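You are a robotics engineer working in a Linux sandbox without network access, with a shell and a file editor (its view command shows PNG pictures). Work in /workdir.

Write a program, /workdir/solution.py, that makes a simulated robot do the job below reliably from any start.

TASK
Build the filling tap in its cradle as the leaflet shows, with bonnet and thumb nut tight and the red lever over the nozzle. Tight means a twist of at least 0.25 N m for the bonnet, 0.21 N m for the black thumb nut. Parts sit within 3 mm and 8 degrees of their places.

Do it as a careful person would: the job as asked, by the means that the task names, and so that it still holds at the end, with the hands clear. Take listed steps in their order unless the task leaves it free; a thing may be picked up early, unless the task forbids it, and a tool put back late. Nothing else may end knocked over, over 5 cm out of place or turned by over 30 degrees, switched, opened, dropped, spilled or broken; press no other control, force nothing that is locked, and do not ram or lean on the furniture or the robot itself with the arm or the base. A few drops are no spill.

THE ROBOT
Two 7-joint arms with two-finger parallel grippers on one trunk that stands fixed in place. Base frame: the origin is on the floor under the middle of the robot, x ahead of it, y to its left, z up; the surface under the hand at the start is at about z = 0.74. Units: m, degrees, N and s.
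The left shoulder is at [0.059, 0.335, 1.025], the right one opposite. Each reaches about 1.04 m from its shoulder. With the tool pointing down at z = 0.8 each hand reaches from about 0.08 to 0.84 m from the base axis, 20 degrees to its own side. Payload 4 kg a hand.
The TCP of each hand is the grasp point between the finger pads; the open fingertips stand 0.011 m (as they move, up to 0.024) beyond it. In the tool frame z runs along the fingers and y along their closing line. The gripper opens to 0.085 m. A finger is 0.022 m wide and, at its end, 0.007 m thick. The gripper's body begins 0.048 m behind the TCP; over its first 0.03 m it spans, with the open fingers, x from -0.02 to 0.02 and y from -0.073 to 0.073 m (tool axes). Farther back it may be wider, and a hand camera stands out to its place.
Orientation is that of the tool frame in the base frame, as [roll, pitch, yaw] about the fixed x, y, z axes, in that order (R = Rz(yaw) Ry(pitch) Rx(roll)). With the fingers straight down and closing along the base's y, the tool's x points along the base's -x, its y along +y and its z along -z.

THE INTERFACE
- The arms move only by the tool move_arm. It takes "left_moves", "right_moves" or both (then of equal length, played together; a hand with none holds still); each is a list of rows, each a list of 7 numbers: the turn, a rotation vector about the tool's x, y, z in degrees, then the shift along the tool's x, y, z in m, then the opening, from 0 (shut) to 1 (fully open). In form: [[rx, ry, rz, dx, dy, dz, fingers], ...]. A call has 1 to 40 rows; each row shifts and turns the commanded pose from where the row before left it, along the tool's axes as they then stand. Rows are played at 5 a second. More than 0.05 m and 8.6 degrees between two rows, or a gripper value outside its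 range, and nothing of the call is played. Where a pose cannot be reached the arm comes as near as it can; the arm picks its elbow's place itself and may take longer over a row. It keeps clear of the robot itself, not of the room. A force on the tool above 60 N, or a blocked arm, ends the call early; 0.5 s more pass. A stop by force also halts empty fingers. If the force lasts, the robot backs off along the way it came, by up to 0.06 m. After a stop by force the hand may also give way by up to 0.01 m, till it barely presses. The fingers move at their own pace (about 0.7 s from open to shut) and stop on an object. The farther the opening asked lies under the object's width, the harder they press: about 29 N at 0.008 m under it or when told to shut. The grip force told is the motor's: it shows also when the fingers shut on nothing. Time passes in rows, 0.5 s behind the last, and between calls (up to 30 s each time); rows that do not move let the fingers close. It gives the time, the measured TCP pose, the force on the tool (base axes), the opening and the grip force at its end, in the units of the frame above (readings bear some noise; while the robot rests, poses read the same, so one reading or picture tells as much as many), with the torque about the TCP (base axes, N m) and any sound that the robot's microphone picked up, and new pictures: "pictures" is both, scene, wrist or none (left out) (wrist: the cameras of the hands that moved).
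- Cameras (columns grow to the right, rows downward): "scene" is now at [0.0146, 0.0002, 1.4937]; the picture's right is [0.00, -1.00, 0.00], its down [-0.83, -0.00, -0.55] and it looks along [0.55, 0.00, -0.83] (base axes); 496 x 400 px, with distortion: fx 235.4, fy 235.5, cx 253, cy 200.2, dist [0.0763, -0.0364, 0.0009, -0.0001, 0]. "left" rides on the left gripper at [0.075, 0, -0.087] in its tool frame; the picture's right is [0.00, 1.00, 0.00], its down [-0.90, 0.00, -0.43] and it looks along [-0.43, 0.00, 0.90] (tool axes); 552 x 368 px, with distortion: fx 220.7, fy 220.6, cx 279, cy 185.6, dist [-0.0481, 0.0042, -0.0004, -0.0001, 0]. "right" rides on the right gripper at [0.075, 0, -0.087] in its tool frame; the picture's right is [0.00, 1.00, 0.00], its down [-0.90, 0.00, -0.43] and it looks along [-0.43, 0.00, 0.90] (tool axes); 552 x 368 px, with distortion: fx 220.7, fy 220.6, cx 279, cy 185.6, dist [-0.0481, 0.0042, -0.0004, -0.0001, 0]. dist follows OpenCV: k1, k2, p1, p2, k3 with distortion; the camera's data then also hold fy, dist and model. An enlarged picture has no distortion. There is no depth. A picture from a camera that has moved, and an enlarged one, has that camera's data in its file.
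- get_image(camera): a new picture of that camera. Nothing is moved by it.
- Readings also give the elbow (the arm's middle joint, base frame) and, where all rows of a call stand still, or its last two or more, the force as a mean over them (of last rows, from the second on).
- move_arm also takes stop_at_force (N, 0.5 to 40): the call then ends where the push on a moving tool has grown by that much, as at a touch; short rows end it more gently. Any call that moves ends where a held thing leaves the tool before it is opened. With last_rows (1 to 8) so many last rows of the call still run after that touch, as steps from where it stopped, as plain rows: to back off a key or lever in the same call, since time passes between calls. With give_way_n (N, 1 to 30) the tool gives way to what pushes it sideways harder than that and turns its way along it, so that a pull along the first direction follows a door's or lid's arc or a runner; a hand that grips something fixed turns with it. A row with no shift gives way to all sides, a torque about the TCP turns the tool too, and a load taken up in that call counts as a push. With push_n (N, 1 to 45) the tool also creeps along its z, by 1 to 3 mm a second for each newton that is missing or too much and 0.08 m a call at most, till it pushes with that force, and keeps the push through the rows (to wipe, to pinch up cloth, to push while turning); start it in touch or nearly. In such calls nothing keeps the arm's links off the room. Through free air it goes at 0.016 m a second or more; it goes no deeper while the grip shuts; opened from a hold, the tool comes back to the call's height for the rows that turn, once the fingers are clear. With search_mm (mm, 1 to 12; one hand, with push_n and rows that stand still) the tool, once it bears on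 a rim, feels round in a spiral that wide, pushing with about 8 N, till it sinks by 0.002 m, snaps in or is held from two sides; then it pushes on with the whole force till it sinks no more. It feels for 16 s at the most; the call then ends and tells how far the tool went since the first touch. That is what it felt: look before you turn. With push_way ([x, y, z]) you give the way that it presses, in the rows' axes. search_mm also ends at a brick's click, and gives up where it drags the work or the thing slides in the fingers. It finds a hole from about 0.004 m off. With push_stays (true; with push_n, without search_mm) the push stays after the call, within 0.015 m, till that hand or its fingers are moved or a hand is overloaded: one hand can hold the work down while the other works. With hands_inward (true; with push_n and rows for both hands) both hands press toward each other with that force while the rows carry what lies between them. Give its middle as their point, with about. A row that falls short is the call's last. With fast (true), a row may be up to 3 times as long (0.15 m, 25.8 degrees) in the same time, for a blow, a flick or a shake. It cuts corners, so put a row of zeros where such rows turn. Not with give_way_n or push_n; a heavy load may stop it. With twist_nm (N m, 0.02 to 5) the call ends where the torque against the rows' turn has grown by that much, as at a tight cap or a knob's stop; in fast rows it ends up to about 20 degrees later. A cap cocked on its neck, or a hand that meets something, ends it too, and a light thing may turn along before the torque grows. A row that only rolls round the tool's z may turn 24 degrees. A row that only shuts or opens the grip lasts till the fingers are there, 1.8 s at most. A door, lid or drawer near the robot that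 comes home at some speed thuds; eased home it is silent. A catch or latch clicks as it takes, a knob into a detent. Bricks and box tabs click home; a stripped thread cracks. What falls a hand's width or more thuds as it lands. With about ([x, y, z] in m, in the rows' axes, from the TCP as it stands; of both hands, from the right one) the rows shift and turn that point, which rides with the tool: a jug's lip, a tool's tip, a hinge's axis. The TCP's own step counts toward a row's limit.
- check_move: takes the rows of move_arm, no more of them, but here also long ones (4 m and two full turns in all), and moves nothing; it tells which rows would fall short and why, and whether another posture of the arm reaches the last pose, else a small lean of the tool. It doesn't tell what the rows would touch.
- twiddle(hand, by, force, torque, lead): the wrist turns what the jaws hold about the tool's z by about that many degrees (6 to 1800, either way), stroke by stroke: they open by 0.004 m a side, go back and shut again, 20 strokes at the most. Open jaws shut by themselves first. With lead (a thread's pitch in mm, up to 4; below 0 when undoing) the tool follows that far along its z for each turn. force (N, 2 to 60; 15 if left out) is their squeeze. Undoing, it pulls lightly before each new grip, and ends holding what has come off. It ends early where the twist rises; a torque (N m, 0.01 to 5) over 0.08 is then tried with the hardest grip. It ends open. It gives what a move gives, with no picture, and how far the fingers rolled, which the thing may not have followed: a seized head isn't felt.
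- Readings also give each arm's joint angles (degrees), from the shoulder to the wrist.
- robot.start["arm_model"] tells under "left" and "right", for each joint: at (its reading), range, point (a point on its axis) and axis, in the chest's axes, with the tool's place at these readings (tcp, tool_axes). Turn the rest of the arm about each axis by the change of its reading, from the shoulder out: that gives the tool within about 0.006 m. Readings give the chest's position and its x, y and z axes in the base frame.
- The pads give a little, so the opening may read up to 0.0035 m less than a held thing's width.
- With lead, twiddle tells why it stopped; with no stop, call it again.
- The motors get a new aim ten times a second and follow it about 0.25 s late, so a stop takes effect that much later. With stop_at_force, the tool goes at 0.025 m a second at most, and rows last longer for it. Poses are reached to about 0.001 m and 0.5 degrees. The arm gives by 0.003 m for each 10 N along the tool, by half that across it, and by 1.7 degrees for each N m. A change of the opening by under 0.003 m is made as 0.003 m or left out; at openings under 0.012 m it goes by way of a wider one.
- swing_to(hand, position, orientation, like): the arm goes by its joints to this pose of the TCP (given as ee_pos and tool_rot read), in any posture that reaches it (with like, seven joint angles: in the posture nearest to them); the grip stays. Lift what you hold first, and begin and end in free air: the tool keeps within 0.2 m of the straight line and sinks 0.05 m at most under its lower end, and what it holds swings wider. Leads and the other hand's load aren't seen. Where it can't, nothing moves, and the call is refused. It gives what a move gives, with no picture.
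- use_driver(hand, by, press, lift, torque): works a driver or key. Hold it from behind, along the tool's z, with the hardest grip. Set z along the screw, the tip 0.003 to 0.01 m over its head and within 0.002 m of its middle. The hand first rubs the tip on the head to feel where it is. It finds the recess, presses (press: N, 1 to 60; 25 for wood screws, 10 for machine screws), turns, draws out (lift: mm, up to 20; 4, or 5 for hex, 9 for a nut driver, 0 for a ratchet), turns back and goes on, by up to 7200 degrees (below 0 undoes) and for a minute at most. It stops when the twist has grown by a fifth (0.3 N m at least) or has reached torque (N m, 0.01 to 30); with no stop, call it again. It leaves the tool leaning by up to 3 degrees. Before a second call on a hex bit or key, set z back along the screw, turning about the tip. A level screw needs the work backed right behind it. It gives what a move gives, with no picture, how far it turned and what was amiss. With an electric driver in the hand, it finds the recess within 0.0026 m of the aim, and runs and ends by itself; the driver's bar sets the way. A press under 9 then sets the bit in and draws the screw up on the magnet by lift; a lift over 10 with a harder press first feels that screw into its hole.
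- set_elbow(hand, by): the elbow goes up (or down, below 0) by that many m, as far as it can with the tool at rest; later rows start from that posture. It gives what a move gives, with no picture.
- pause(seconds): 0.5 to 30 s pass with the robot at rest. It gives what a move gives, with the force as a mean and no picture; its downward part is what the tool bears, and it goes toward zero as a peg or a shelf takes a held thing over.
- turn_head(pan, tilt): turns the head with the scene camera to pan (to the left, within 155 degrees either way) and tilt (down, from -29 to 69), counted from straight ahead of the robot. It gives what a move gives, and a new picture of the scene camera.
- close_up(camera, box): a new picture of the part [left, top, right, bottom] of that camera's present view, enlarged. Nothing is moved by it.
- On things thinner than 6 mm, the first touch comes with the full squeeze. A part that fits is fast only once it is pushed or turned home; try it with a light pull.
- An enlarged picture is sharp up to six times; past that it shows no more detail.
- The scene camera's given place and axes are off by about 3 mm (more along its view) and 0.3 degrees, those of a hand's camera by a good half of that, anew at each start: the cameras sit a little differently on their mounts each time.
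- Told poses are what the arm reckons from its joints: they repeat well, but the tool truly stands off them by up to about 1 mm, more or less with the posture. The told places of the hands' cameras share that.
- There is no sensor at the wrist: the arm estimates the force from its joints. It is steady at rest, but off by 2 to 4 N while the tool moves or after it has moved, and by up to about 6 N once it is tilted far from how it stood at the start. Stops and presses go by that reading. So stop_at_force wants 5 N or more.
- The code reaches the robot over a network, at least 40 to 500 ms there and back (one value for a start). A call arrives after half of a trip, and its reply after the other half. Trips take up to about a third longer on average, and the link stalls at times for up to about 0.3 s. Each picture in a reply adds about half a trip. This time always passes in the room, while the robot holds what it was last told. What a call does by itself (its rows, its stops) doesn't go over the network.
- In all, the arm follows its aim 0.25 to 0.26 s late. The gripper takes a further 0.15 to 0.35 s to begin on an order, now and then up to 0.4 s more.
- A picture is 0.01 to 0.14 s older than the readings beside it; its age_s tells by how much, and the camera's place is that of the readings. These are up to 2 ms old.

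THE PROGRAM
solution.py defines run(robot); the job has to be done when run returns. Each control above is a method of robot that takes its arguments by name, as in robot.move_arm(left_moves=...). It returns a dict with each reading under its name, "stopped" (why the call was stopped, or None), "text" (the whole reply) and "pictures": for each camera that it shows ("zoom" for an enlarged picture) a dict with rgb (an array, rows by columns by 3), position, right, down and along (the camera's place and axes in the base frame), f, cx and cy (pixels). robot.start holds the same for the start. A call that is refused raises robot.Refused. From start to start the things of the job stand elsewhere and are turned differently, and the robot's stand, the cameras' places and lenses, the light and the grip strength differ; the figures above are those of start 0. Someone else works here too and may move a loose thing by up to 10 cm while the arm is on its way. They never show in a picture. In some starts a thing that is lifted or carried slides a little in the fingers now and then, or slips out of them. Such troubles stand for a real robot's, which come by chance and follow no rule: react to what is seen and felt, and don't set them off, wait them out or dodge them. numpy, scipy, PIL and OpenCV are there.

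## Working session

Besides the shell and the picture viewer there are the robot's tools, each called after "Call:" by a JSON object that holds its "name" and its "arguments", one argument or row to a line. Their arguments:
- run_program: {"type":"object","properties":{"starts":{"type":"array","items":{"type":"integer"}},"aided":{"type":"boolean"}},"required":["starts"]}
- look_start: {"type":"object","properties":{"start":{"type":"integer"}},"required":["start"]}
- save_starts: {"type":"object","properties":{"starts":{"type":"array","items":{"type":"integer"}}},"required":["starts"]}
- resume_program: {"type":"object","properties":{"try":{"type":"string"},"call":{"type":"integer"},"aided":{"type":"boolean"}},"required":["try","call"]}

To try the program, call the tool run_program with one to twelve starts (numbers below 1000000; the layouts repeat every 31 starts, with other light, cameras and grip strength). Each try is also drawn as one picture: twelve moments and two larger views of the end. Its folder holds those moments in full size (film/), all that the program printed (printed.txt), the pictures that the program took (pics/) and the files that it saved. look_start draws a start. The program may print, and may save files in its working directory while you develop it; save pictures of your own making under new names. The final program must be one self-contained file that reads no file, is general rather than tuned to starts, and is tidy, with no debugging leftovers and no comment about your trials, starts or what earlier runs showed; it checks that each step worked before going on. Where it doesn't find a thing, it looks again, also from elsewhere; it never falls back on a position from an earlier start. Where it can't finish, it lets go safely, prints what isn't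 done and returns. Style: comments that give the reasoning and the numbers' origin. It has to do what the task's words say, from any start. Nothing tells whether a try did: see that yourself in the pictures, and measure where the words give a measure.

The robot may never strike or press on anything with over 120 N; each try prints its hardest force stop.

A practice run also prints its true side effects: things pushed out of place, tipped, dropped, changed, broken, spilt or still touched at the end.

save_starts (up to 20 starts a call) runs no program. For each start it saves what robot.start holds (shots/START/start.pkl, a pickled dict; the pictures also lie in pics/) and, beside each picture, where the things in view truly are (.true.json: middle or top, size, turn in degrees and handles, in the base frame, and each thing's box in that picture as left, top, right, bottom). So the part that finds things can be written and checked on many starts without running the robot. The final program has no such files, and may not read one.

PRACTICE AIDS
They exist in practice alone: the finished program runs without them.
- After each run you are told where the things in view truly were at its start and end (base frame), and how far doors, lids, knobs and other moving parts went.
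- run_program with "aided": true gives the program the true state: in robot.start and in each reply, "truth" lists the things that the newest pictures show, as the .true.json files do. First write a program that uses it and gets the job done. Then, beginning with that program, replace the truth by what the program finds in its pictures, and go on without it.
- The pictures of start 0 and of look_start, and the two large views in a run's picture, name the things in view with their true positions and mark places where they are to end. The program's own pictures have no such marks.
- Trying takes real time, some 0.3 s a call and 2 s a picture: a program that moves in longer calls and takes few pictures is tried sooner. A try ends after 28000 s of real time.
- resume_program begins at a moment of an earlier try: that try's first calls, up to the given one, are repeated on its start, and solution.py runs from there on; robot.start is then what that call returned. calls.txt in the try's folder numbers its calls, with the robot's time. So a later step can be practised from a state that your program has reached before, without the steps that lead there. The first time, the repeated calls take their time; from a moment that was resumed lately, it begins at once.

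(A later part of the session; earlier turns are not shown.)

```bash
cd /workdir && ls -la . src dev && cat src/1_head.py src/2_seeing.py
```

```text
.:
total 64
drwxr-xr-x  8 agent agent  4096 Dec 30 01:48 .
drwxr-xr-x 22 root  root   4096 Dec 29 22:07 ..
drwxr-xr-x  2 agent agent  4096 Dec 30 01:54 dev
-rw-r--r--  1 agent agent  1026 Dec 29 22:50 lay.py
drwxr-xr-x  2 agent agent  4096 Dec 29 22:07 pics
drwxr-xr-x 34 agent agent  4096 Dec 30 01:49 runs
drwxr-xr-x 14 agent agent  4096 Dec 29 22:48 shots
-rw-r--r--  1 agent agent 16702 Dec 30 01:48 solution.py
drwxr-xr-x  2 agent agent  4096 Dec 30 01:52 src
drwxr-xr-x  3 agent agent  4096 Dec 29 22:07 start0

dev:
total 160
drwxr-xr-x 2 agent agent 4096 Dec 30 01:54 .
drwxr-xr-x 8 agent agent 4096 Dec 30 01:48 ..
-rw-r--r-- 1 agent agent 2245 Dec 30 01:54 cal.pkl
-rw-r--r-- 1 agent agent  208 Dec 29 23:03 cal0.npy
-rw-r--r-- 1 agent agent  208 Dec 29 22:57 cal9.npy
-rw-r--r-- 1 agent agent 3894 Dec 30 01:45 dims.py
-rw-r--r-- 1 agent agent 1123 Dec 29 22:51 e1.py
-rw-r--r-- 1 agent agent  565 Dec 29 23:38 e10.py
-rw-r--r-- 1 agent agent  971 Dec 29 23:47 e11.py
-rw-r--r-- 1 agent agent 1616 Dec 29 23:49 e12.py
-rw-r--r-- 1 agent agent  833 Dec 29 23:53 e13.py
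-rw-r--r-- 1 agent agent 1591 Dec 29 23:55 e14.py
-rw-r--r-- 1 agent agent  882 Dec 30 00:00 e15.py
-rw-r--r-- 1 agent agent  611 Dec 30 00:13 e16.py
-rw-r--r-- 1 agent agent 1086 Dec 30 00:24 e17.py
-rw-r--r-- 1 agent agent 1405 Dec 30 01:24 e18.py
-rw-r--r-- 1 agent agent  931 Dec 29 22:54 e2.py
-rw-r--r-- 1 agent agent 1365 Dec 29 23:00 e3.py
-rw-r--r-- 1 agent agent 1430 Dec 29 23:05 e4.py
-rw-r--r-- 1 agent agent 1218 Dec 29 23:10 e5.py
-rw-r--r-- 1 agent agent 1495 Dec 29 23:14 e6.py
-rw-r--r-- 1 agent agent 1016 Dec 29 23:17 e7.py
-rw-r--r-- 1 agent agent 1010 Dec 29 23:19 e8.py
-rw-r--r-- 1 agent agent 1502 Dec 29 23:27 e9.py
-rw-r--r-- 1 agent agent 3460 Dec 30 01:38 gather.py
-rw-r--r-- 1 agent agent  842 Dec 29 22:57 m1.py
-rw-r--r-- 1 agent agent 2140 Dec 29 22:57 m2.py
-rw-r--r-- 1 agent agent 1065 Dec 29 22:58 m3.py
-rw-r--r-- 1 agent agent  609 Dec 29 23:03 m4.py
-rw-r--r-- 1 agent agent  912 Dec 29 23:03 m5.py
-rw-r--r-- 1 agent agent  443 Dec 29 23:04 m6.py
-rw-r--r-- 1 agent agent  441 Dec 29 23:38 m7.py
-rw-r--r-- 1 agent agent  649 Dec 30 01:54 mkcal.py
-rw-r--r-- 1 agent agent  470 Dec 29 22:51 mont.py
-rw-r--r-- 1 agent agent  666 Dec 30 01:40 show.py
-rw-r--r-- 1 agent agent 1890 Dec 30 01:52 t_scan.py
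-rw-r--r-- 1 agent agent 3966 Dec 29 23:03 vis.py
-rw-r--r-- 1 agent agent 1918 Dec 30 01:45 vt.py
-rw-r--r-- 1 agent agent 5339 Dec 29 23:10 xlib.py

src:
total 44
drwxr-xr-x 2 agent agent  4096 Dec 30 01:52 .
drwxr-xr-x 8 agent agent  4096 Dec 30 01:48 ..
-rw-r--r-- 1 agent agent  3638 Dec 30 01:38 1_head.py
-rw-r--r-- 1 agent agent 12055 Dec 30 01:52 2_seeing.py
-rw-r--r-- 1 agent agent  8655 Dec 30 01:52 3_parts.py
-rw-r--r-- 1 agent agent  8091 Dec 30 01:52 4_arm.py
"""Builds the filling tap in its cradle, in the leaflet's order.

Lengths are in mm and angles in degrees. A pose is a 4 x 4 matrix in the robot's base frame.
The "site" is the frame of the work board: its origin lies on the board's top under the middle
of the casting's bowl, x runs along the nozzle, y toward the leaflet and z up. The sizes of the
parts and fixtures were measured in enlarged pictures; where they stand is found anew each time.
"""
import cv2
import numpy as np
from numpy.linalg import inv, norm
from scipy.spatial.transform import Rotation


class Trouble(Exception):
    """A step did not work out; the text says what was seen or felt."""


# ---------------------------------------------------------------------------- geometry

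def pose(x=0., y=0., z=0., yaw=0., pitch=0., roll=0.):
    """The pose with this shift and the turn Rz(yaw) Ry(pitch) Rx(roll); arrays give many poses."""
    values = np.stack(np.broadcast_arrays(x, y, z, yaw, pitch, roll), -1).astype(float)
    flat = values.reshape(-1, 6)
    result = np.tile(np.eye(4), (len(flat), 1, 1))
    result[:, :3, :3] = Rotation.from_euler("ZYX", flat[:, 3:], degrees=True).as_matrix()
    result[:, :3, 3] = flat[:, :3]
    return result.reshape(values.shape[:-1] + (4, 4))


def carry(poses, points):
    """Points given in a pose's own frame, in the frame outside it."""
    return points @ np.swapaxes(poses[..., :3, :3], -1, -2) + poses[..., None, :3, 3]


def raised(poses, by):
    return pose(z=by) @ poses


def turned(start, vector):
    """The pose turned about its own origin by a rotation vector in the outer frame."""
    result = start.copy()
    result[:3, :3] = Rotation.from_rotvec(vector, degrees=True).as_matrix() @ start[:3, :3]
    return result


def difference(start, end):
    """The rotation vector and the shift that lead from one pose to another, in the first's axes."""
    step = inv(start) @ end
    return Rotation.from_matrix(step[:3, :3]).as_rotvec(degrees=True), step[:3, 3]


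def wrap(angle, period=360.):
    return (angle + period / 2) % period - period / 2


def bearing(vector):
    return np.degrees(np.arctan2(vector[..., 1], vector[..., 0]))


def yaw_of(poses):
    return bearing(poses[..., :3, 0])


def tilt_of(poses):
    return np.degrees(np.arccos(np.clip(poses[..., 2, 2], -1, 1)))


def unit(vectors):
    return vectors / np.maximum(norm(vectors, axis=-1, keepdims=True), 1e-9)


def grid(*axes):
    """Every combination of the values, one per row."""
    return np.stack(np.meshgrid(*axes, indexing="ij"), -1).reshape(-1, len(axes))


def span(low, high, step):
    """Even steps of at most this size from low to high, both included."""
    return np.linspace(low, high, int(np.ceil((high - low) / step)) + 1)


# Solids are functions that give the distance of points from them, below 0 inside. They tell both
# what hides an edge from a camera and what a hand would run into.

def block(xs, ys, zs, yaw=0.):
    low, high = np.sort([xs, ys, zs]).T
    axes = pose(yaw=yaw)[:3, :3]
    return lambda points: (abs(points @ axes - (low + high) / 2) - (high - low) / 2).max(-1)


def tube(radius, bottom, top, bore=-np.inf, at=(0., 0.)):
    def distance(points):
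        out = norm(points[..., :2] - at, axis=-1)
        return np.maximum(np.maximum(out - radius, bore - out),
                          np.maximum(points[..., 2] - top, bottom - points[..., 2]))
    return distance


def union(solids):
    return lambda points: np.min([solid(points) for solid in solids], axis=0)


def placed(solid, where):
    back = inv(where)
    return lambda points: solid(points @ back[:3, :3].T + back[:3, 3])


# ---------------------------------------------------------------------------- seeing
#
# Everything is found the same way: the edges of its known shape are drawn into the picture for
# many trial poses, and the pose whose edges lie best on the picture's edges wins. Edges hold up
# under any light, also on polished metal; colour only helps to tell the parts apart.

def circle(radius, z, where=np.eye(4)):
    """Points of a sharp edge, each with the edge's direction."""
    angles = span(0, 2 * np.pi, min(1.5 / radius, .25))[1:]
    out = np.c_[np.cos(angles), np.sin(angles), 0 * angles]
    return np.c_[carry(where, radius * out + [0, 0, z]), np.cross([0, 0, 1], out) @ where[:3, :3].T]


def stroke(*corners, step=1.5):
    """The same for straight edges from corner to corner."""
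    pieces = []
    for start, end in zip(np.array(corners[:-1], float), np.array(corners[1:], float)):
        points = start + span(0, 1, step / norm(end - start))[1:-1, None] * (end - start)
        pieces.append(np.c_[points, np.tile(unit(end - start), (len(points), 1))])
    return np.vstack(pieces)


def rectangle(xs, ys, z, step=1.5):
    return stroke(*[(xs[i], ys[j], z) for i, j in ((0, 0), (1, 0), (1, 1), (0, 1), (0, 0))], step=step)


def barrel(radius, bottom, top):
    """Points of a round face, each with its normal. Those seen at a graze form its outline."""
    angles, heights = grid(np.radians(np.arange(0, 360, 5)), span(bottom, top, 2)).T
    out = np.c_[np.cos(angles), np.sin(angles), 0 * angles]
    return np.c_[radius * out + np.outer(heights, [0, 0, 1]), out]


def sphere(radius, count=1500):
    heights, angles = np.linspace(-1, 1, count), np.arange(count) * np.pi * (3 - np.sqrt(5))
    out = np.c_[np.sqrt(1 - heights[:, None] ** 2) * np.c_[np.cos(angles), np.sin(angles)], heights]
    return np.c_[radius * out, out]


class Shape:
    """What a thing looks like: sharp edges, round faces, its body, and spots of its colour."""

    def __init__(self, edges, faces=(), solids=(), colour=None, spots=()):
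        self.edges = np.vstack(edges)
        self.faces = np.vstack([np.empty((0, 6)), *faces])
        self.solid = union(solids)
        self.colour = colour
        self.spots = np.vstack([np.empty((0, 3)), *[spot[:, :3] for spot in spots]])
        self.points = np.vstack([self.edges, self.faces[::5]])[:, :3]
        self.radius = norm(self.points, axis=1).max()


# Ranges of hue (degrees), saturation and brightness, wide enough for a colour cast and for glare.
COLOURS = {"green": ((85, 185), (.2, 1), (.05, 1)),
           "blue": ((195, 240), (.45, 1), (.12, 1)),
           "yellow": ((36, 72), (.45, 1), (.15, 1)),
           "brown": ((8, 40), (.45, 1), (.12, 1)),
           "red": ((-25, 20), (.3, 1), (.15, 1)),
           "black": ((0, 360), (0, .4), (0, .5)),
           "steel": ((0, 360), (0, .4), (.12, 1))}


def camera_pose(picture):
    """A picture's camera as a pose: x to the right, y down and z along the view."""
    result = np.eye(4)
    axes = np.array([picture["right"], picture["down"], picture["along"]]).T
    result[:3, :3] = Rotation.from_matrix(axes).as_matrix()
    result[:3, 3] = 1000 * np.array(picture["position"])
    return result


def close_up(robot, name, lens, camera, point, radius):
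    """Enlarges the part of a camera's view round a point. Enlarged pictures have no distortion."""
    x, y, depth = (inv(camera) @ [*point, 1])[:3]
    size = np.array(lens["rgb"].shape[1::-1])
    middle = lens["f"] * np.array([x, y]) / depth + [lens["cx"], lens["cy"]]
    half = size / 2 * np.clip(2 * lens["f"] * radius / depth / size[1], 1 / 6, 1)   # sharp up to 6 times
    middle = np.clip(middle, half, size - half)
    box = np.rint(np.r_[middle - half, middle + half]).astype(int).tolist()
    return robot.close_up(camera=name, box=box)["pictures"]["zoom"]


class View:
    """An enlarged picture with its camera, and the solids that may stand in front of things."""

    def __init__(self, picture, error=0., screens=()):
        camera = camera_pose(picture)
        self.axes, self.eye = camera[:3, :3], camera[:3, 3] + error
        self.f, self.middle = picture["f"], np.array([picture["cx"], picture["cy"]])
        self.rgb = picture["rgb"].astype(np.float32)
        self.size = np.array(self.rgb.shape[1::-1])
        self.screens = list(screens)
        self.maps = {}

    def pixels(self, points):
        local = (points - self.eye) @ self.axes
        return local[..., :2] / local[..., 2:] * self.f + self.middle

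    def on_level(self, pixels, z):
        """The points at height z that these pixels show."""
        rays = np.c_[(pixels - self.middle) / self.f, np.ones(len(pixels))] @ self.axes.T
        return self.eye + rays * ((z - self.eye[2]) / rays[:, 2])[:, None]

    def pixel_size(self, point):
        return (point - self.eye) @ self.axes[:, 2] / self.f

    def mask(self, colour):
        if colour not in self.maps:
            hue, saturation, value = cv2.split(cv2.cvtColor(
                cv2.GaussianBlur(self.rgb, (0, 0), 1) / 255, cv2.COLOR_RGB2HSV))
            hues, saturations, values = COLOURS[colour]
            inside = (((hue - hues[0]) % 360 <= hues[1] - hues[0])
                      & (saturations[0] <= saturation) & (saturation <= saturations[1])
                      & (values[0] <= value) & (value <= values[1]))
            if colour != "green":
                inside &= self.mask("green") == 0
            self.maps[colour] = inside.astype(np.float32)
        return self.maps[colour]

    def edge_map(self, blur):
        """Each pixel's edge as a vector at twice its angle, so that light-to-dark and
        dark-to-light count alike. Its length is near 1 on any edge that stands out of the grain."""
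        if blur not in self.maps:
            image = cv2.GaussianBlur(np.log(self.rgb + 20), (0, 0), blur)
            field = ((cv2.Sobel(image, -1, 1, 0) + 1j * cv2.Sobel(image, -1, 0, 1)) ** 2).sum(-1)
            strength = np.sqrt(abs(field)).astype(np.float32)
            nearby = cv2.dilate(strength, np.ones((2 * int(1.5 * blur + 1) + 1,) * 2))
            field /= strength * (nearby + 2.5 * np.median(strength)) + 1e-9
            self.maps[blur] = np.dstack([field.real, field.imag]).astype(np.float32)
        return self.maps[blur]

    @staticmethod
    def sample(image, pixels):
        """The image's values at a table of pixels, 0 outside it."""
        pixels = pixels.astype(np.float32)
        return np.hstack([cv2.remap(image, pixels[:, first:first + 30000], None, cv2.INTER_LINEAR)
                          for first in range(0, pixels.shape[1], 30000)])

    @staticmethod
    def rays(points, eye):
        """Points along the first 100 mm of the lines of sight."""
        return points[:, None] + unit(eye - points)[:, None] * np.r_[.5, 1:12, 12:100:2.5][:, None]

    def unscreened(self, points):
        rays = self.rays(points, self.eye)
        return np.all([(screen(rays) > 0).all(1) for screen in self.screens] + [np.full(len(rays), True)], 0)

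    def own_outline(self, shape, where):
        """The edges that the shape would show in this pose with nothing else in the way."""
        eye = carry(inv(where), self.eye[None])
        points, normals = shape.faces[:, :3], shape.faces[:, 3:]
        toward = unit(eye - points)
        grazing = abs((toward * normals).sum(1)) < .044     # half the 5 degrees between a barrel's points
        edges = np.vstack([shape.edges, np.c_[points, unit(np.cross(normals, toward))][grazing]])
        return edges[(shape.solid(self.rays(edges[:, :3], eye)) > -.15).all(1)]

    def outline(self, shape, where):
        edges = self.own_outline(shape, where)
        return edges[self.unscreened(carry(where, edges[:, :3]))]

    def agreement(self, edges, poses, blur):
        """For each pose and edge point: 1 on a like edge of the picture, about 0 elsewhere."""
        at = self.pixels(carry(poses, edges[:, :3]))
        x, y = np.moveaxis(unit(self.pixels(carry(poses, edges[:, :3] + edges[:, 3:])) - at), -1, 0)
        found = self.sample(self.edge_map(blur), at)
        return found[..., 0] * (y * y - x * x) - found[..., 1] * 2 * x * y

    def coloured(self, shape, where):
        """The share of the shape's unscreened spots that have its colour."""
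        spots = carry(where, shape.spots)
        spots = spots[self.unscreened(spots)]
        return float(self.sample(self.mask(shape.colour), self.pixels(spots)[None]).mean()) if len(spots) else 0.


def fit(views, shape, guess, spread, axes=np.eye(4)):
    """The best pose near a guess, and its score from 0 to 1. The spread gives how far x, y, z,
    yaw, pitch and roll may differ, along and about the given pose's axes.

    A wide draw on blurred edges picks the right hill; differential evolution then climbs it on
    ever sharper ones."""
    rng = np.random.default_rng(0)
    spread = np.array(spread, float)
    frame = axes.copy()
    frame[:3, 3] = guess[:3, 3]
    rest = inv(frame) @ guess
    crowd = rng.uniform(-1, 1, (min(12 * 5 ** np.count_nonzero(spread), 3000), 6))
    crowd[0] = 0
    best = guess
    for smear in (.6, .25, 0):    # mm
        seen = [(view, view.outline(shape, best),
                 round(max(smear / view.pixel_size(best[:3, 3]), 1.) * 2) / 2) for view in views]
        seen = [entry for entry in seen if len(entry[1]) > 10]
        if not seen:
            return guess, 0.

        def rate(trials):
            poses = frame @ pose(*(trials * spread).T) @ rest
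            return np.hstack([view.agreement(edges, poses, blur) for view, edges, blur in seen]).mean(1)

        scores = rate(crowd)
        order = np.argsort(-scores)[:40]
        crowd, scores = crowd[order], scores[order]
        for _ in range(20):
            leaders = np.argsort(-scores)[rng.integers(6, size=len(crowd))]
            one, other = rng.integers(len(crowd), size=(2, len(crowd)))
            trials = np.clip(crowd + .6 * (crowd[leaders] - crowd) + .7 * (crowd[one] - crowd[other]), -1, 1)
            new = rate(trials)
            crowd[new > scores], scores[new > scores] = trials[new > scores], new[new > scores]
        winner = crowd[scores.argmax()]
        best = frame @ pose(*winner * spread) @ rest
        crowd = np.clip(winner + rng.normal(size=(200, 6)) * rng.uniform(0, .15, (200, 1)), -1, 1)
        crowd[0] = winner
    return best, float(scores.max())


def scan(view, shape, rests, allowed):
    """The likeliest places of a shape anywhere in a picture, best first. The rests are the ways
    it may lie, as poses at their heights; allowed tells at which points."""
    found = []
    for rest in rests:
        height = rest[2, 3]
        size = view.pixel_size(view.on_level(view.size[None] / 2, height)[0])
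        blur = float(np.clip(round(2.4 / size) / 2, 1.5, 8))     # about 1.2 mm
        pixels = grid(*[np.arange(0, side, 1.5 * blur) for side in view.size])
        points = view.on_level(pixels, height)
        keep = np.flatnonzero(allowed(points, rest))
        spots = shape.spots[::len(shape.spots) // 8] @ rest[:3, :3].T
        for spot in spots[:2], spots:      # two spots weed out most places
            if len(keep):
                colour = view.sample(view.mask(shape.colour), view.pixels(points[keep] + spot[:, None]))
                keep = keep[colour.mean(0) > .4]
        tiles = (3 * pixels[keep] // view.size) @ [1, 3]     # the outline differs over the picture
        for tile in np.unique(tiles):
            poses = np.tile(rest, ((tiles == tile).sum(), 1, 1))
            poses[:, :3, 3] = points[keep[tiles == tile]]
            edges = view.own_outline(shape, poses.mean(0))
            for count, best in (24, 100), (len(edges), 1):
                scores = view.agreement(edges[np.linspace(0, len(edges) - 1, count).astype(int)], poses, blur).mean(1)
                poses = poses[np.argsort(-scores)[:best]]
            found.append((scores.max(), poses[0]))
    return [where for score, where in sorted(found, key=lambda entry: -entry[0]) if score > .2]
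```

```bash
cd /workdir && cat src/3_parts.py src/4_arm.py
```

```text
# ---------------------------------------------------------------------------- the parts

DOWN = pose(roll=180)       # a hand with the fingers straight down and its camera on the +x side
PAD = 11.                   # half the width of a finger
ALL_ROUND = np.arange(0, 360, 15)
LEANS = np.array([0, 3, 6, 10, 14, 18, 22, 26, -3, -6, -10, -14, -18, -22])


def fingertip(gap):
    """How far the fingertips stand beyond the TCP. They swing on links 57 mm long, which gives
    the told 11 mm when open and 24 mm when shut."""
    return np.sqrt(57.05 ** 2 - (gap / 2 - 5) ** 2) - 32.8


def grips(point, width, spins, leans):
    """Poses of a hand that holds something upright, for every spin about z and every lean about
    the closing line. The fingertips come down to the point and no lower; the more they lean, the
    nearer their low corner is to it, so that the pads still cover a flat part."""
    spin, lean = grid(spins, leans).T
    aside = np.clip(.3 * lean, -10, 10)
    rise = (PAD - abs(aside)) * abs(np.sin(np.radians(lean)))
    return (pose(yaw=spin) @ pose(point[0], point[1], point[2] + rise) @ DOWN
            @ pose(pitch=lean) @ pose(aside, 0, -fingertip(width)))


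def ring(outside, bore, height, colour, chamfer=0.):
    edges = [circle(radius, z) for radius in (outside, bore + chamfer) for z in (0, height)]
    if chamfer:
        edges += [circle(bore, chamfer), circle(bore, height - chamfer)]
    return Shape(edges, [barrel(outside, 0, height)], [tube(outside, 0, height, bore)],
                 colour, [circle((outside + bore) / 2, .8 * height)])


def seat_shape():
    """It stands on its rim, with its axis along x and its middle at the origin."""
    upright = pose(pitch=90)
    tread = barrel(16, -1.8, 1.8)
    return Shape([circle(radius, z, upright) for radius in (15.3, 9.8) for z in (-2.55, 2.55)],
                 [np.c_[carry(upright, tread[:, :3]), carry(upright, tread[:, 3:])]],
                 [placed(tube(15.4, -2.55, 2.55, 9.8), upright)], "blue", [circle(13, 0, upright)])


def stem_top():
    """The stem's end from the shoulder up, with the ball's middle as the origin: a square 8 mm
    across, then the thread."""
    return ([circle(6.05, 60), circle(3, 80.8), rectangle((-4, 4), (-4, 4), 60, 1)],
            [barrel(4.1, 68, 79.8)], [tube(6.05, 0, 60), tube(4.1, 0, 79.8), block((-4, 4), (-4, 4), (60, 67))])


def stem_shape():
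    """The ball is bored and flattened along x, and stands on a spigot."""
    edges, faces, solids = stem_top()
    ball = sphere(17.1)
    return Shape(edges + [circle(9.7, side, pose(pitch=90)) for side in (-13.5, 13.5)],
                 faces + [ball[abs(ball[:, 0]) < 13.5], barrel(6.05, 16, 60), barrel(4.8, -20.2, -17)],
                 solids + [lambda points: np.maximum(norm(points, axis=-1) - 17.1, abs(points[..., 0]) - 13.5),
                           tube(4.8, -20.2, 0)],
                 "steel", [circle(7, 3), stroke((0, 0, 60), (0, 0, 80), step=3)])


def bonnet_shape():
    """A round flange under a hexagon whose flats face along x."""
    corners = carry(pose(yaw=np.arange(30, 400, 60)), np.array([[25.45, 0, 0]]))[:, 0]
    walls = [block((10.55, 22.05), (-12.7, 12.7), (0, 25), yaw) for yaw in range(0, 360, 60)]
    return Shape([circle(30.05, 7.2), circle(10.55, 25), circle(6.45, 17),
                  stroke(*corners + [0, 0, 7.2]), stroke(*corners + [0, 0, 25])],
                 [], walls + [tube(30, 0, 7.2, 6.45), tube(20, 0, 17, 6.45)], "steel", [circle(17, 25)])


def lever_shape():
    """The square hole is at the origin and the red sleeve along +x."""
    return Shape([rectangle((-11.9, 12), (-11, 11), 8), rectangle((-4.3, 4.3), (-4.3, 4.3), 8, 1),
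                  rectangle((40.3, 121), (-8.1, 8.1), 8.5, 4),
                  stroke((12, 8, 6), (40, 8, 6)), stroke((12, -8, 6), (40, -8, 6))],
                 [], [block((-12, 12), (-11, 11), (0, 7.9)), block((12, 121), (-8, 8), (0, 5.9))],
                 "red", [stroke((45, 0, 8), (118, 0, 8), step=4)])


class Part:
    """A part and how it is handled. Its frame has z up as it stands in the finished tap.

    foot: how far its lowest point lies under its origin.
    period: the turn about z after which it looks the same, 0 if it is round.
    width: the fingers' gap when they hold it.
    hold: the point that the fingertips come down to.
    home: its place in the finished tap, in the casting's frame.
    racked: whether it is laid out on a rest above the board."""

    def __init__(self, name, shape, width, hold, home, foot=0., period=0, spins=ALL_ROUND, racked=False):
        self.name, self.shape, self.width, self.hold, self.home = name, shape, width, hold, home
        self.foot, self.period, self.spins, self.racked = foot, period, spins, racked
        self.grips = grips(hold, width, spins, LEANS)
        self.where = None       # its pose as last seen, while it lies loose

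    def stances(self):
        """The ways it may stand upright on a floor at z = 0. Near enough for a search: half a
        step moves no edge by more than about 4 mm."""
        step = min(np.degrees(8 / self.shape.radius) * (4 if self.foot > 20 else 1), 22.5)
        return pose(z=self.foot, yaw=span(0, self.period, step)[:-1] if self.period else [0])


def make_parts():
    """The parts in the leaflet's order."""
    seats = [Part("blue seat ring", seat_shape(), 5.2, (0, 0, 5), pose(side * 16.55, 0, 27),
                  foot=16, period=180, spins=(90, 270)) for side in (-1, 1)]
    nut = Shape([circle(14.25, 13), circle(4.3, 13)], [], [tube(14.2, 0, 13, 4.3)], "black", [circle(9, 13)])
    return seats + [
        # Held by its square, the stem lines up with the pads, and so its bore with the pipe.
        Part("ball stem", stem_shape(), 8, (0, 0, 61), pose(z=25.2), foot=20.2, period=180, spins=(0, 90, 180, 270)),
        # The gasket is soft: it only stays round when it is held by its wall.
        Part("red gasket", ring(30.05, 24.05, 4, "red"), 8.4, (0, 26, .5), pose(z=46.5), racked=True),
        Part("bonnet", bonnet_shape(), 44.1, (0, 0, 11), pose(z=50.3), period=60, spins=np.arange(30, 360, 60)),
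        Part("yellow packing", ring(9.85, 6.6, 10, "yellow", .8), 19.7, (0, 0, 3), pose(z=67.3)),
        Part("brown collar", ring(12.75, 6.55, 7, "brown", .8), 25.5, (0, 0, 1.2), pose(z=77)),
        # 2 degrees off the nozzle's line, away from the stop pin, which it would only just clear.
        Part("red lever", lever_shape(), 22, (0, 0, 1.2), pose(z=85.2, yaw=2), period=360, spins=(0, 180), racked=True),
        Part("washer", ring(10.85, 4.45, 3, "steel"), 21.7, (0, 0, .3), pose(z=92.7), racked=True),
        Part("black thumb nut", nut, 30, (0, 0, 3), pose(z=95.5))]


RIM = 57.4          # the height of the bowl's rim
STEM_TOP = 106.     # the height of the stem's end, once it is in
BOARD = ((-254.5, 285.5), (-150, 130))
TABLE, RACK = -10., 8.      # the heights of the table and of the rests on the board


def casting_shape():
    """The bowl's rim gives the casting's place; the two hexagons on its pipe and the outer walls
    of the two slots for the seats give its heading."""
    edges = [circle(34.65, RIM), circle(31.95, RIM)]
    for side in (-1, 1):
        section = [(-17.2, 37.1), (0, 47), (17.2, 37.1)]
        edges += [stroke((side * 38, y, z), (side * 60, y, z)) for y, z in section]
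        edges += [stroke(*[(side * x, y, z) for y, z in section]) for x in (38, 60)]
        edges += [stroke((side * 19.9, -16, 46), (side * 19.9, 16, 46))]
    return Shape(edges, [], [tube(34.6, 0, RIM, 32)])


CASTING = casting_shape()
STEM_END = Shape(*stem_top())

# What stands on the board, as (middle, radius, solid) in the site's frame.
FIXTURES = [((0, 0), 35, tube(34.6, 0, RIM, 30.5)), ((0, 0), 35, tube(31, 0, 46)),      # bowl
            ((16, 0), 100, union([block((-83, 116), (-14, 14), (0, 41)),                 # pipe and nozzle
                                  block((-60, 60), (-17, 17), (0, 45)),
                                  block((-59, 59), (-28, 28), (0, 32))])),               # cradle
            ((54, -12.3), 4, tube(3, 0, 92.7, at=(54, -12.3))),                          # stop pin
            ((-197, -15), 28, union([block((-197 + side * 14, -197 + side * 17.5), (-36, 6), (0, 32)) for side in (-1, 1)]
                                    + [block((-214, -180), (-15 + side * 17, -15 + side * 21), (0, 32)) for side in (-1, 1)])),
            ((-182, -94), 45, union([block((x - 8, x + 8), (-114.5, -73.5), (0, 14)) for x in (-209.5, -154.5)])),
            ((-189.5, 75), 45, union([block((-225, -154), (y - 2.5, y + 2.5), (0, RACK - .5)) for y in (56, 94)]))]


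# ---------------------------------------------------------------------------- the arms

SPARE_REACH = 6.        # an arm stretched further than this short of straight moves badly
ROLL_RANGE = 160.       # of the wrist's 175 degrees; nearer its end the elbow swings out instead
STILL = [0.] * 6


def hand_boxes(gap):
    """The hand as boxes (x, y and z ranges in the tool frame), the two pads first."""
    tip, inner = fingertip(gap), gap / 2
    fingers = [((-PAD, PAD), (inner, inner + 7), (tip - 38, tip)),           # pad
               ((-14, 14), (inner + 5, inner + 13), (tip - 30, tip - 9)),    # its backing
               ((-18, 18), (inner + 5, inner + 21), (tip - 40, tip - 24)),   # joint
               ((-20, 20), (inner + 1, min(inner + 42, 73)), (-48, tip - 40))]   # links
    boxes = [(xs, (side * ys[0], side * ys[1]), zs) for xs, ys, zs in fingers for side in (1, -1)]
    return boxes + [((-20, 20), (-73, 73), (-78, -48)),       # body, as told
                    ((-56, 56), (-46, 46), (-200, -78)),      # wrist
                    ((56, 97), (-17, 17), (-112, -76))]       # camera


def hand_points(gap):
    """Points all over the outside of the hand, closer together toward the fingertips."""
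    points = []
    for ranges in hand_boxes(gap):
        low, high = np.sort(ranges).T
        step = 4 if high[2] > -10 else 10
        cloud = grid(*[span(a, b, step) for a, b in zip(low, high)])
        points.append(cloud[((cloud == low) | (cloud == high)).any(1)])
    return np.vstack(points)


class Arm:
    """One arm with its hand and camera. Every move starts from the pose last measured, so a
    stop or a yielding push leaves no error behind."""

    def __init__(self, robot, side):
        self.robot, self.side = robot, side
        start = robot.start
        self.read(start)
        self.opening = self.gap
        model = start["arm_model"][side]
        joints = 1000 * np.array(model["point"])
        self.shoulder = (np.array(start["chest axes"]).T @ [*joints[0, :2], joints[1, 2]]
                         + 1000 * np.array(start["chest position"]))
        self.upper = norm(joints[3] - joints[1])
        self.fore = norm(joints[5] - joints[3])
        self.hand = norm(1000 * np.array(model["tcp"]) - joints[5])
        self.reach = self.upper + self.fore - SPARE_REACH
        self.mirror = np.sign(model["axis"][0][2])    # the two arms count their joints oppositely
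        self.lens = start["pictures"][side]
        self.mount = inv(self.pose) @ camera_pose(self.lens)
        self.camera_error = np.zeros(3)               # true less told place, in the tool's axes

    def read(self, reply):
        def value(name):
            return np.array(reply[f"{self.side}_{name}"], float)
        roll, pitch, yaw = value("tool_rot")
        self.pose = pose(*1000 * value("ee_pos"), yaw, pitch, roll)
        self.gap = 1000 * float(value("finger_gap"))
        self.force = value("force")
        self.twist = float(value("moment")[2])
        self.joints = value("joint angles")
        self.stopped = reply["stopped"]

    # Reach and posture

    def stretch(self, poses):
        """From the shoulder to the wrist."""
        return poses[..., :3, 3] - self.hand * poses[..., :3, 2] - self.shoulder

    def posture(self, poses):
        """The seven joint angles for these poses with the elbow straight above the arm's line."""
        line = self.stretch(poses)
        length = np.minimum(norm(line, axis=-1), self.upper + self.fore - 1)
        upper, fore = self.upper, self.fore
        lift = np.degrees(np.arctan2(line[..., 2], norm(line[..., :2], axis=-1))
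                          + np.arccos((upper ** 2 + length ** 2 - fore ** 2) / (2 * upper * length)))
        bend = np.degrees(np.arccos((length ** 2 - upper ** 2 - fore ** 2) / (2 * upper * fore)))
        wrist = inv(pose(yaw=bearing(line), pitch=90 - lift + bend)) @ poses
        return np.stack([self.mirror * bearing(line), 90 - lift, 0 * lift, bend,
                         -self.mirror * bearing(wrist[..., :3, 2]), tilt_of(wrist),
                         self.mirror * bearing(wrist[..., 2, :3])], -1)

    def outward(self, point):
        """The bearing of a point from the shoulder. The wrist's roll is in the middle of its
        range when the hand's camera is on that side."""
        return float(bearing(point - self.shoulder))

    def within_reach(self, goal):
        """The pose, leaned outward as little as needed: that brings the wrist nearer."""
        axis = unit(np.cross(goal[:3, 3] - self.shoulder, [0, 0, 1]))
        for _ in range(120):
            if norm(self.stretch(goal)) <= self.reach:
                break
            goal = turned(goal, .5 * axis)
        return goal

    def line(self, start, end, step=40.):
        """Poses from start to end, a row apart. The turn is split into a heading and a lean, and
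        the heading goes the way round that the wrist's range allows."""
        def split(at):
            axis = np.cross([0, 0, -1], at[:3, 2])
            lean = unit(axis) * (180 - tilt_of(at))
            roll = self.mirror * self.posture(at)[6] + self.outward(at[:3, 3])
            return np.r_[at[:3, 3], roll + wrap(yaw_of(turned(at, -lean)) - roll), lean]
        first, last = split(start), split(end)
        change = last - first
        count = int(max(norm(change[:3]) / step, (abs(change[3]) + norm(change[4:])) / 8)) + 1
        return [self.within_reach(turned(pose(*values[:4]) @ DOWN, values[4:]))
                for values in np.linspace(first, last, count + 1)[1:]]

    # Moving

    def play(self, rows, **options):
        """Plays rows of turn and shift. True if nothing stopped them."""
        rows = [[*map(float, row[:3]), *(float(v) / 1000 for v in row[3:]),
                 float(np.clip(self.opening / 85, 0, 1))] for row in rows]
        for first in range(0, len(rows), 40):
            self.read(self.robot.move_arm(**{f"{self.side}_moves": rows[first:first + 40]}, **options))
            if self.stopped:
                return False
        return True

    def follow(self, path, **options):
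        rows = []
        for start, end in zip([self.pose] + path, path):
            turn, shift = difference(start, end)
            parts = int(max(norm(turn) / 8.5, norm(shift) / 49)) + 1    # the limits of a row
            for part in range(parts):
                done = Rotation.from_rotvec(turn * part / parts, degrees=True)
                rows.append([*turn / parts, *done.inv().apply(shift / parts)])
        return self.play(rows + [STILL], **options)    # the still row lets the arm catch up

    def move(self, goal, step=40., **options):
        return self.follow(self.line(self.pose, goal, step), **options)

    def settle(self, goal):
        """Goes to a pose nearby and mends what the joints' friction leaves over."""
        for _ in range(3):
            self.move(goal, step=20)
            turn, shift = difference(self.pose, goal)
            if norm(shift) < .45 and norm(turn) < .4:
                break

    def feel(self, goal, force=10.):
        """Goes slowly toward a pose. True if the hand got there without meeting anything."""
        return self.move(goal, step=4, stop_at_force=force)

    def set_fingers(self, gap):
        self.opening = gap
        self.play([STILL] * 2)

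    def swing(self, goal):
        """Goes through free air by the joints, and ends with the elbow up."""
        self.read(self.robot.swing_to(
            hand=self.side, position=(goal[:3, 3] / 1000).tolist(), like=self.posture(goal).tolist(),
            orientation=Rotation.from_matrix(goal[:3, :3]).as_euler("xyz", degrees=True).tolist()))

    # Seeing

    def look(self, point, radius):
        """An enlarged picture of what lies within this radius of a point."""
        picture = close_up(self.robot, self.side, self.lens, self.pose @ self.mount, point, radius)
        fingers = union([block(*ranges) for ranges in hand_boxes(self.gap)[:8]])
        return View(picture, self.pose[:3, :3] @ self.camera_error, placed(fingers, self.pose))
```

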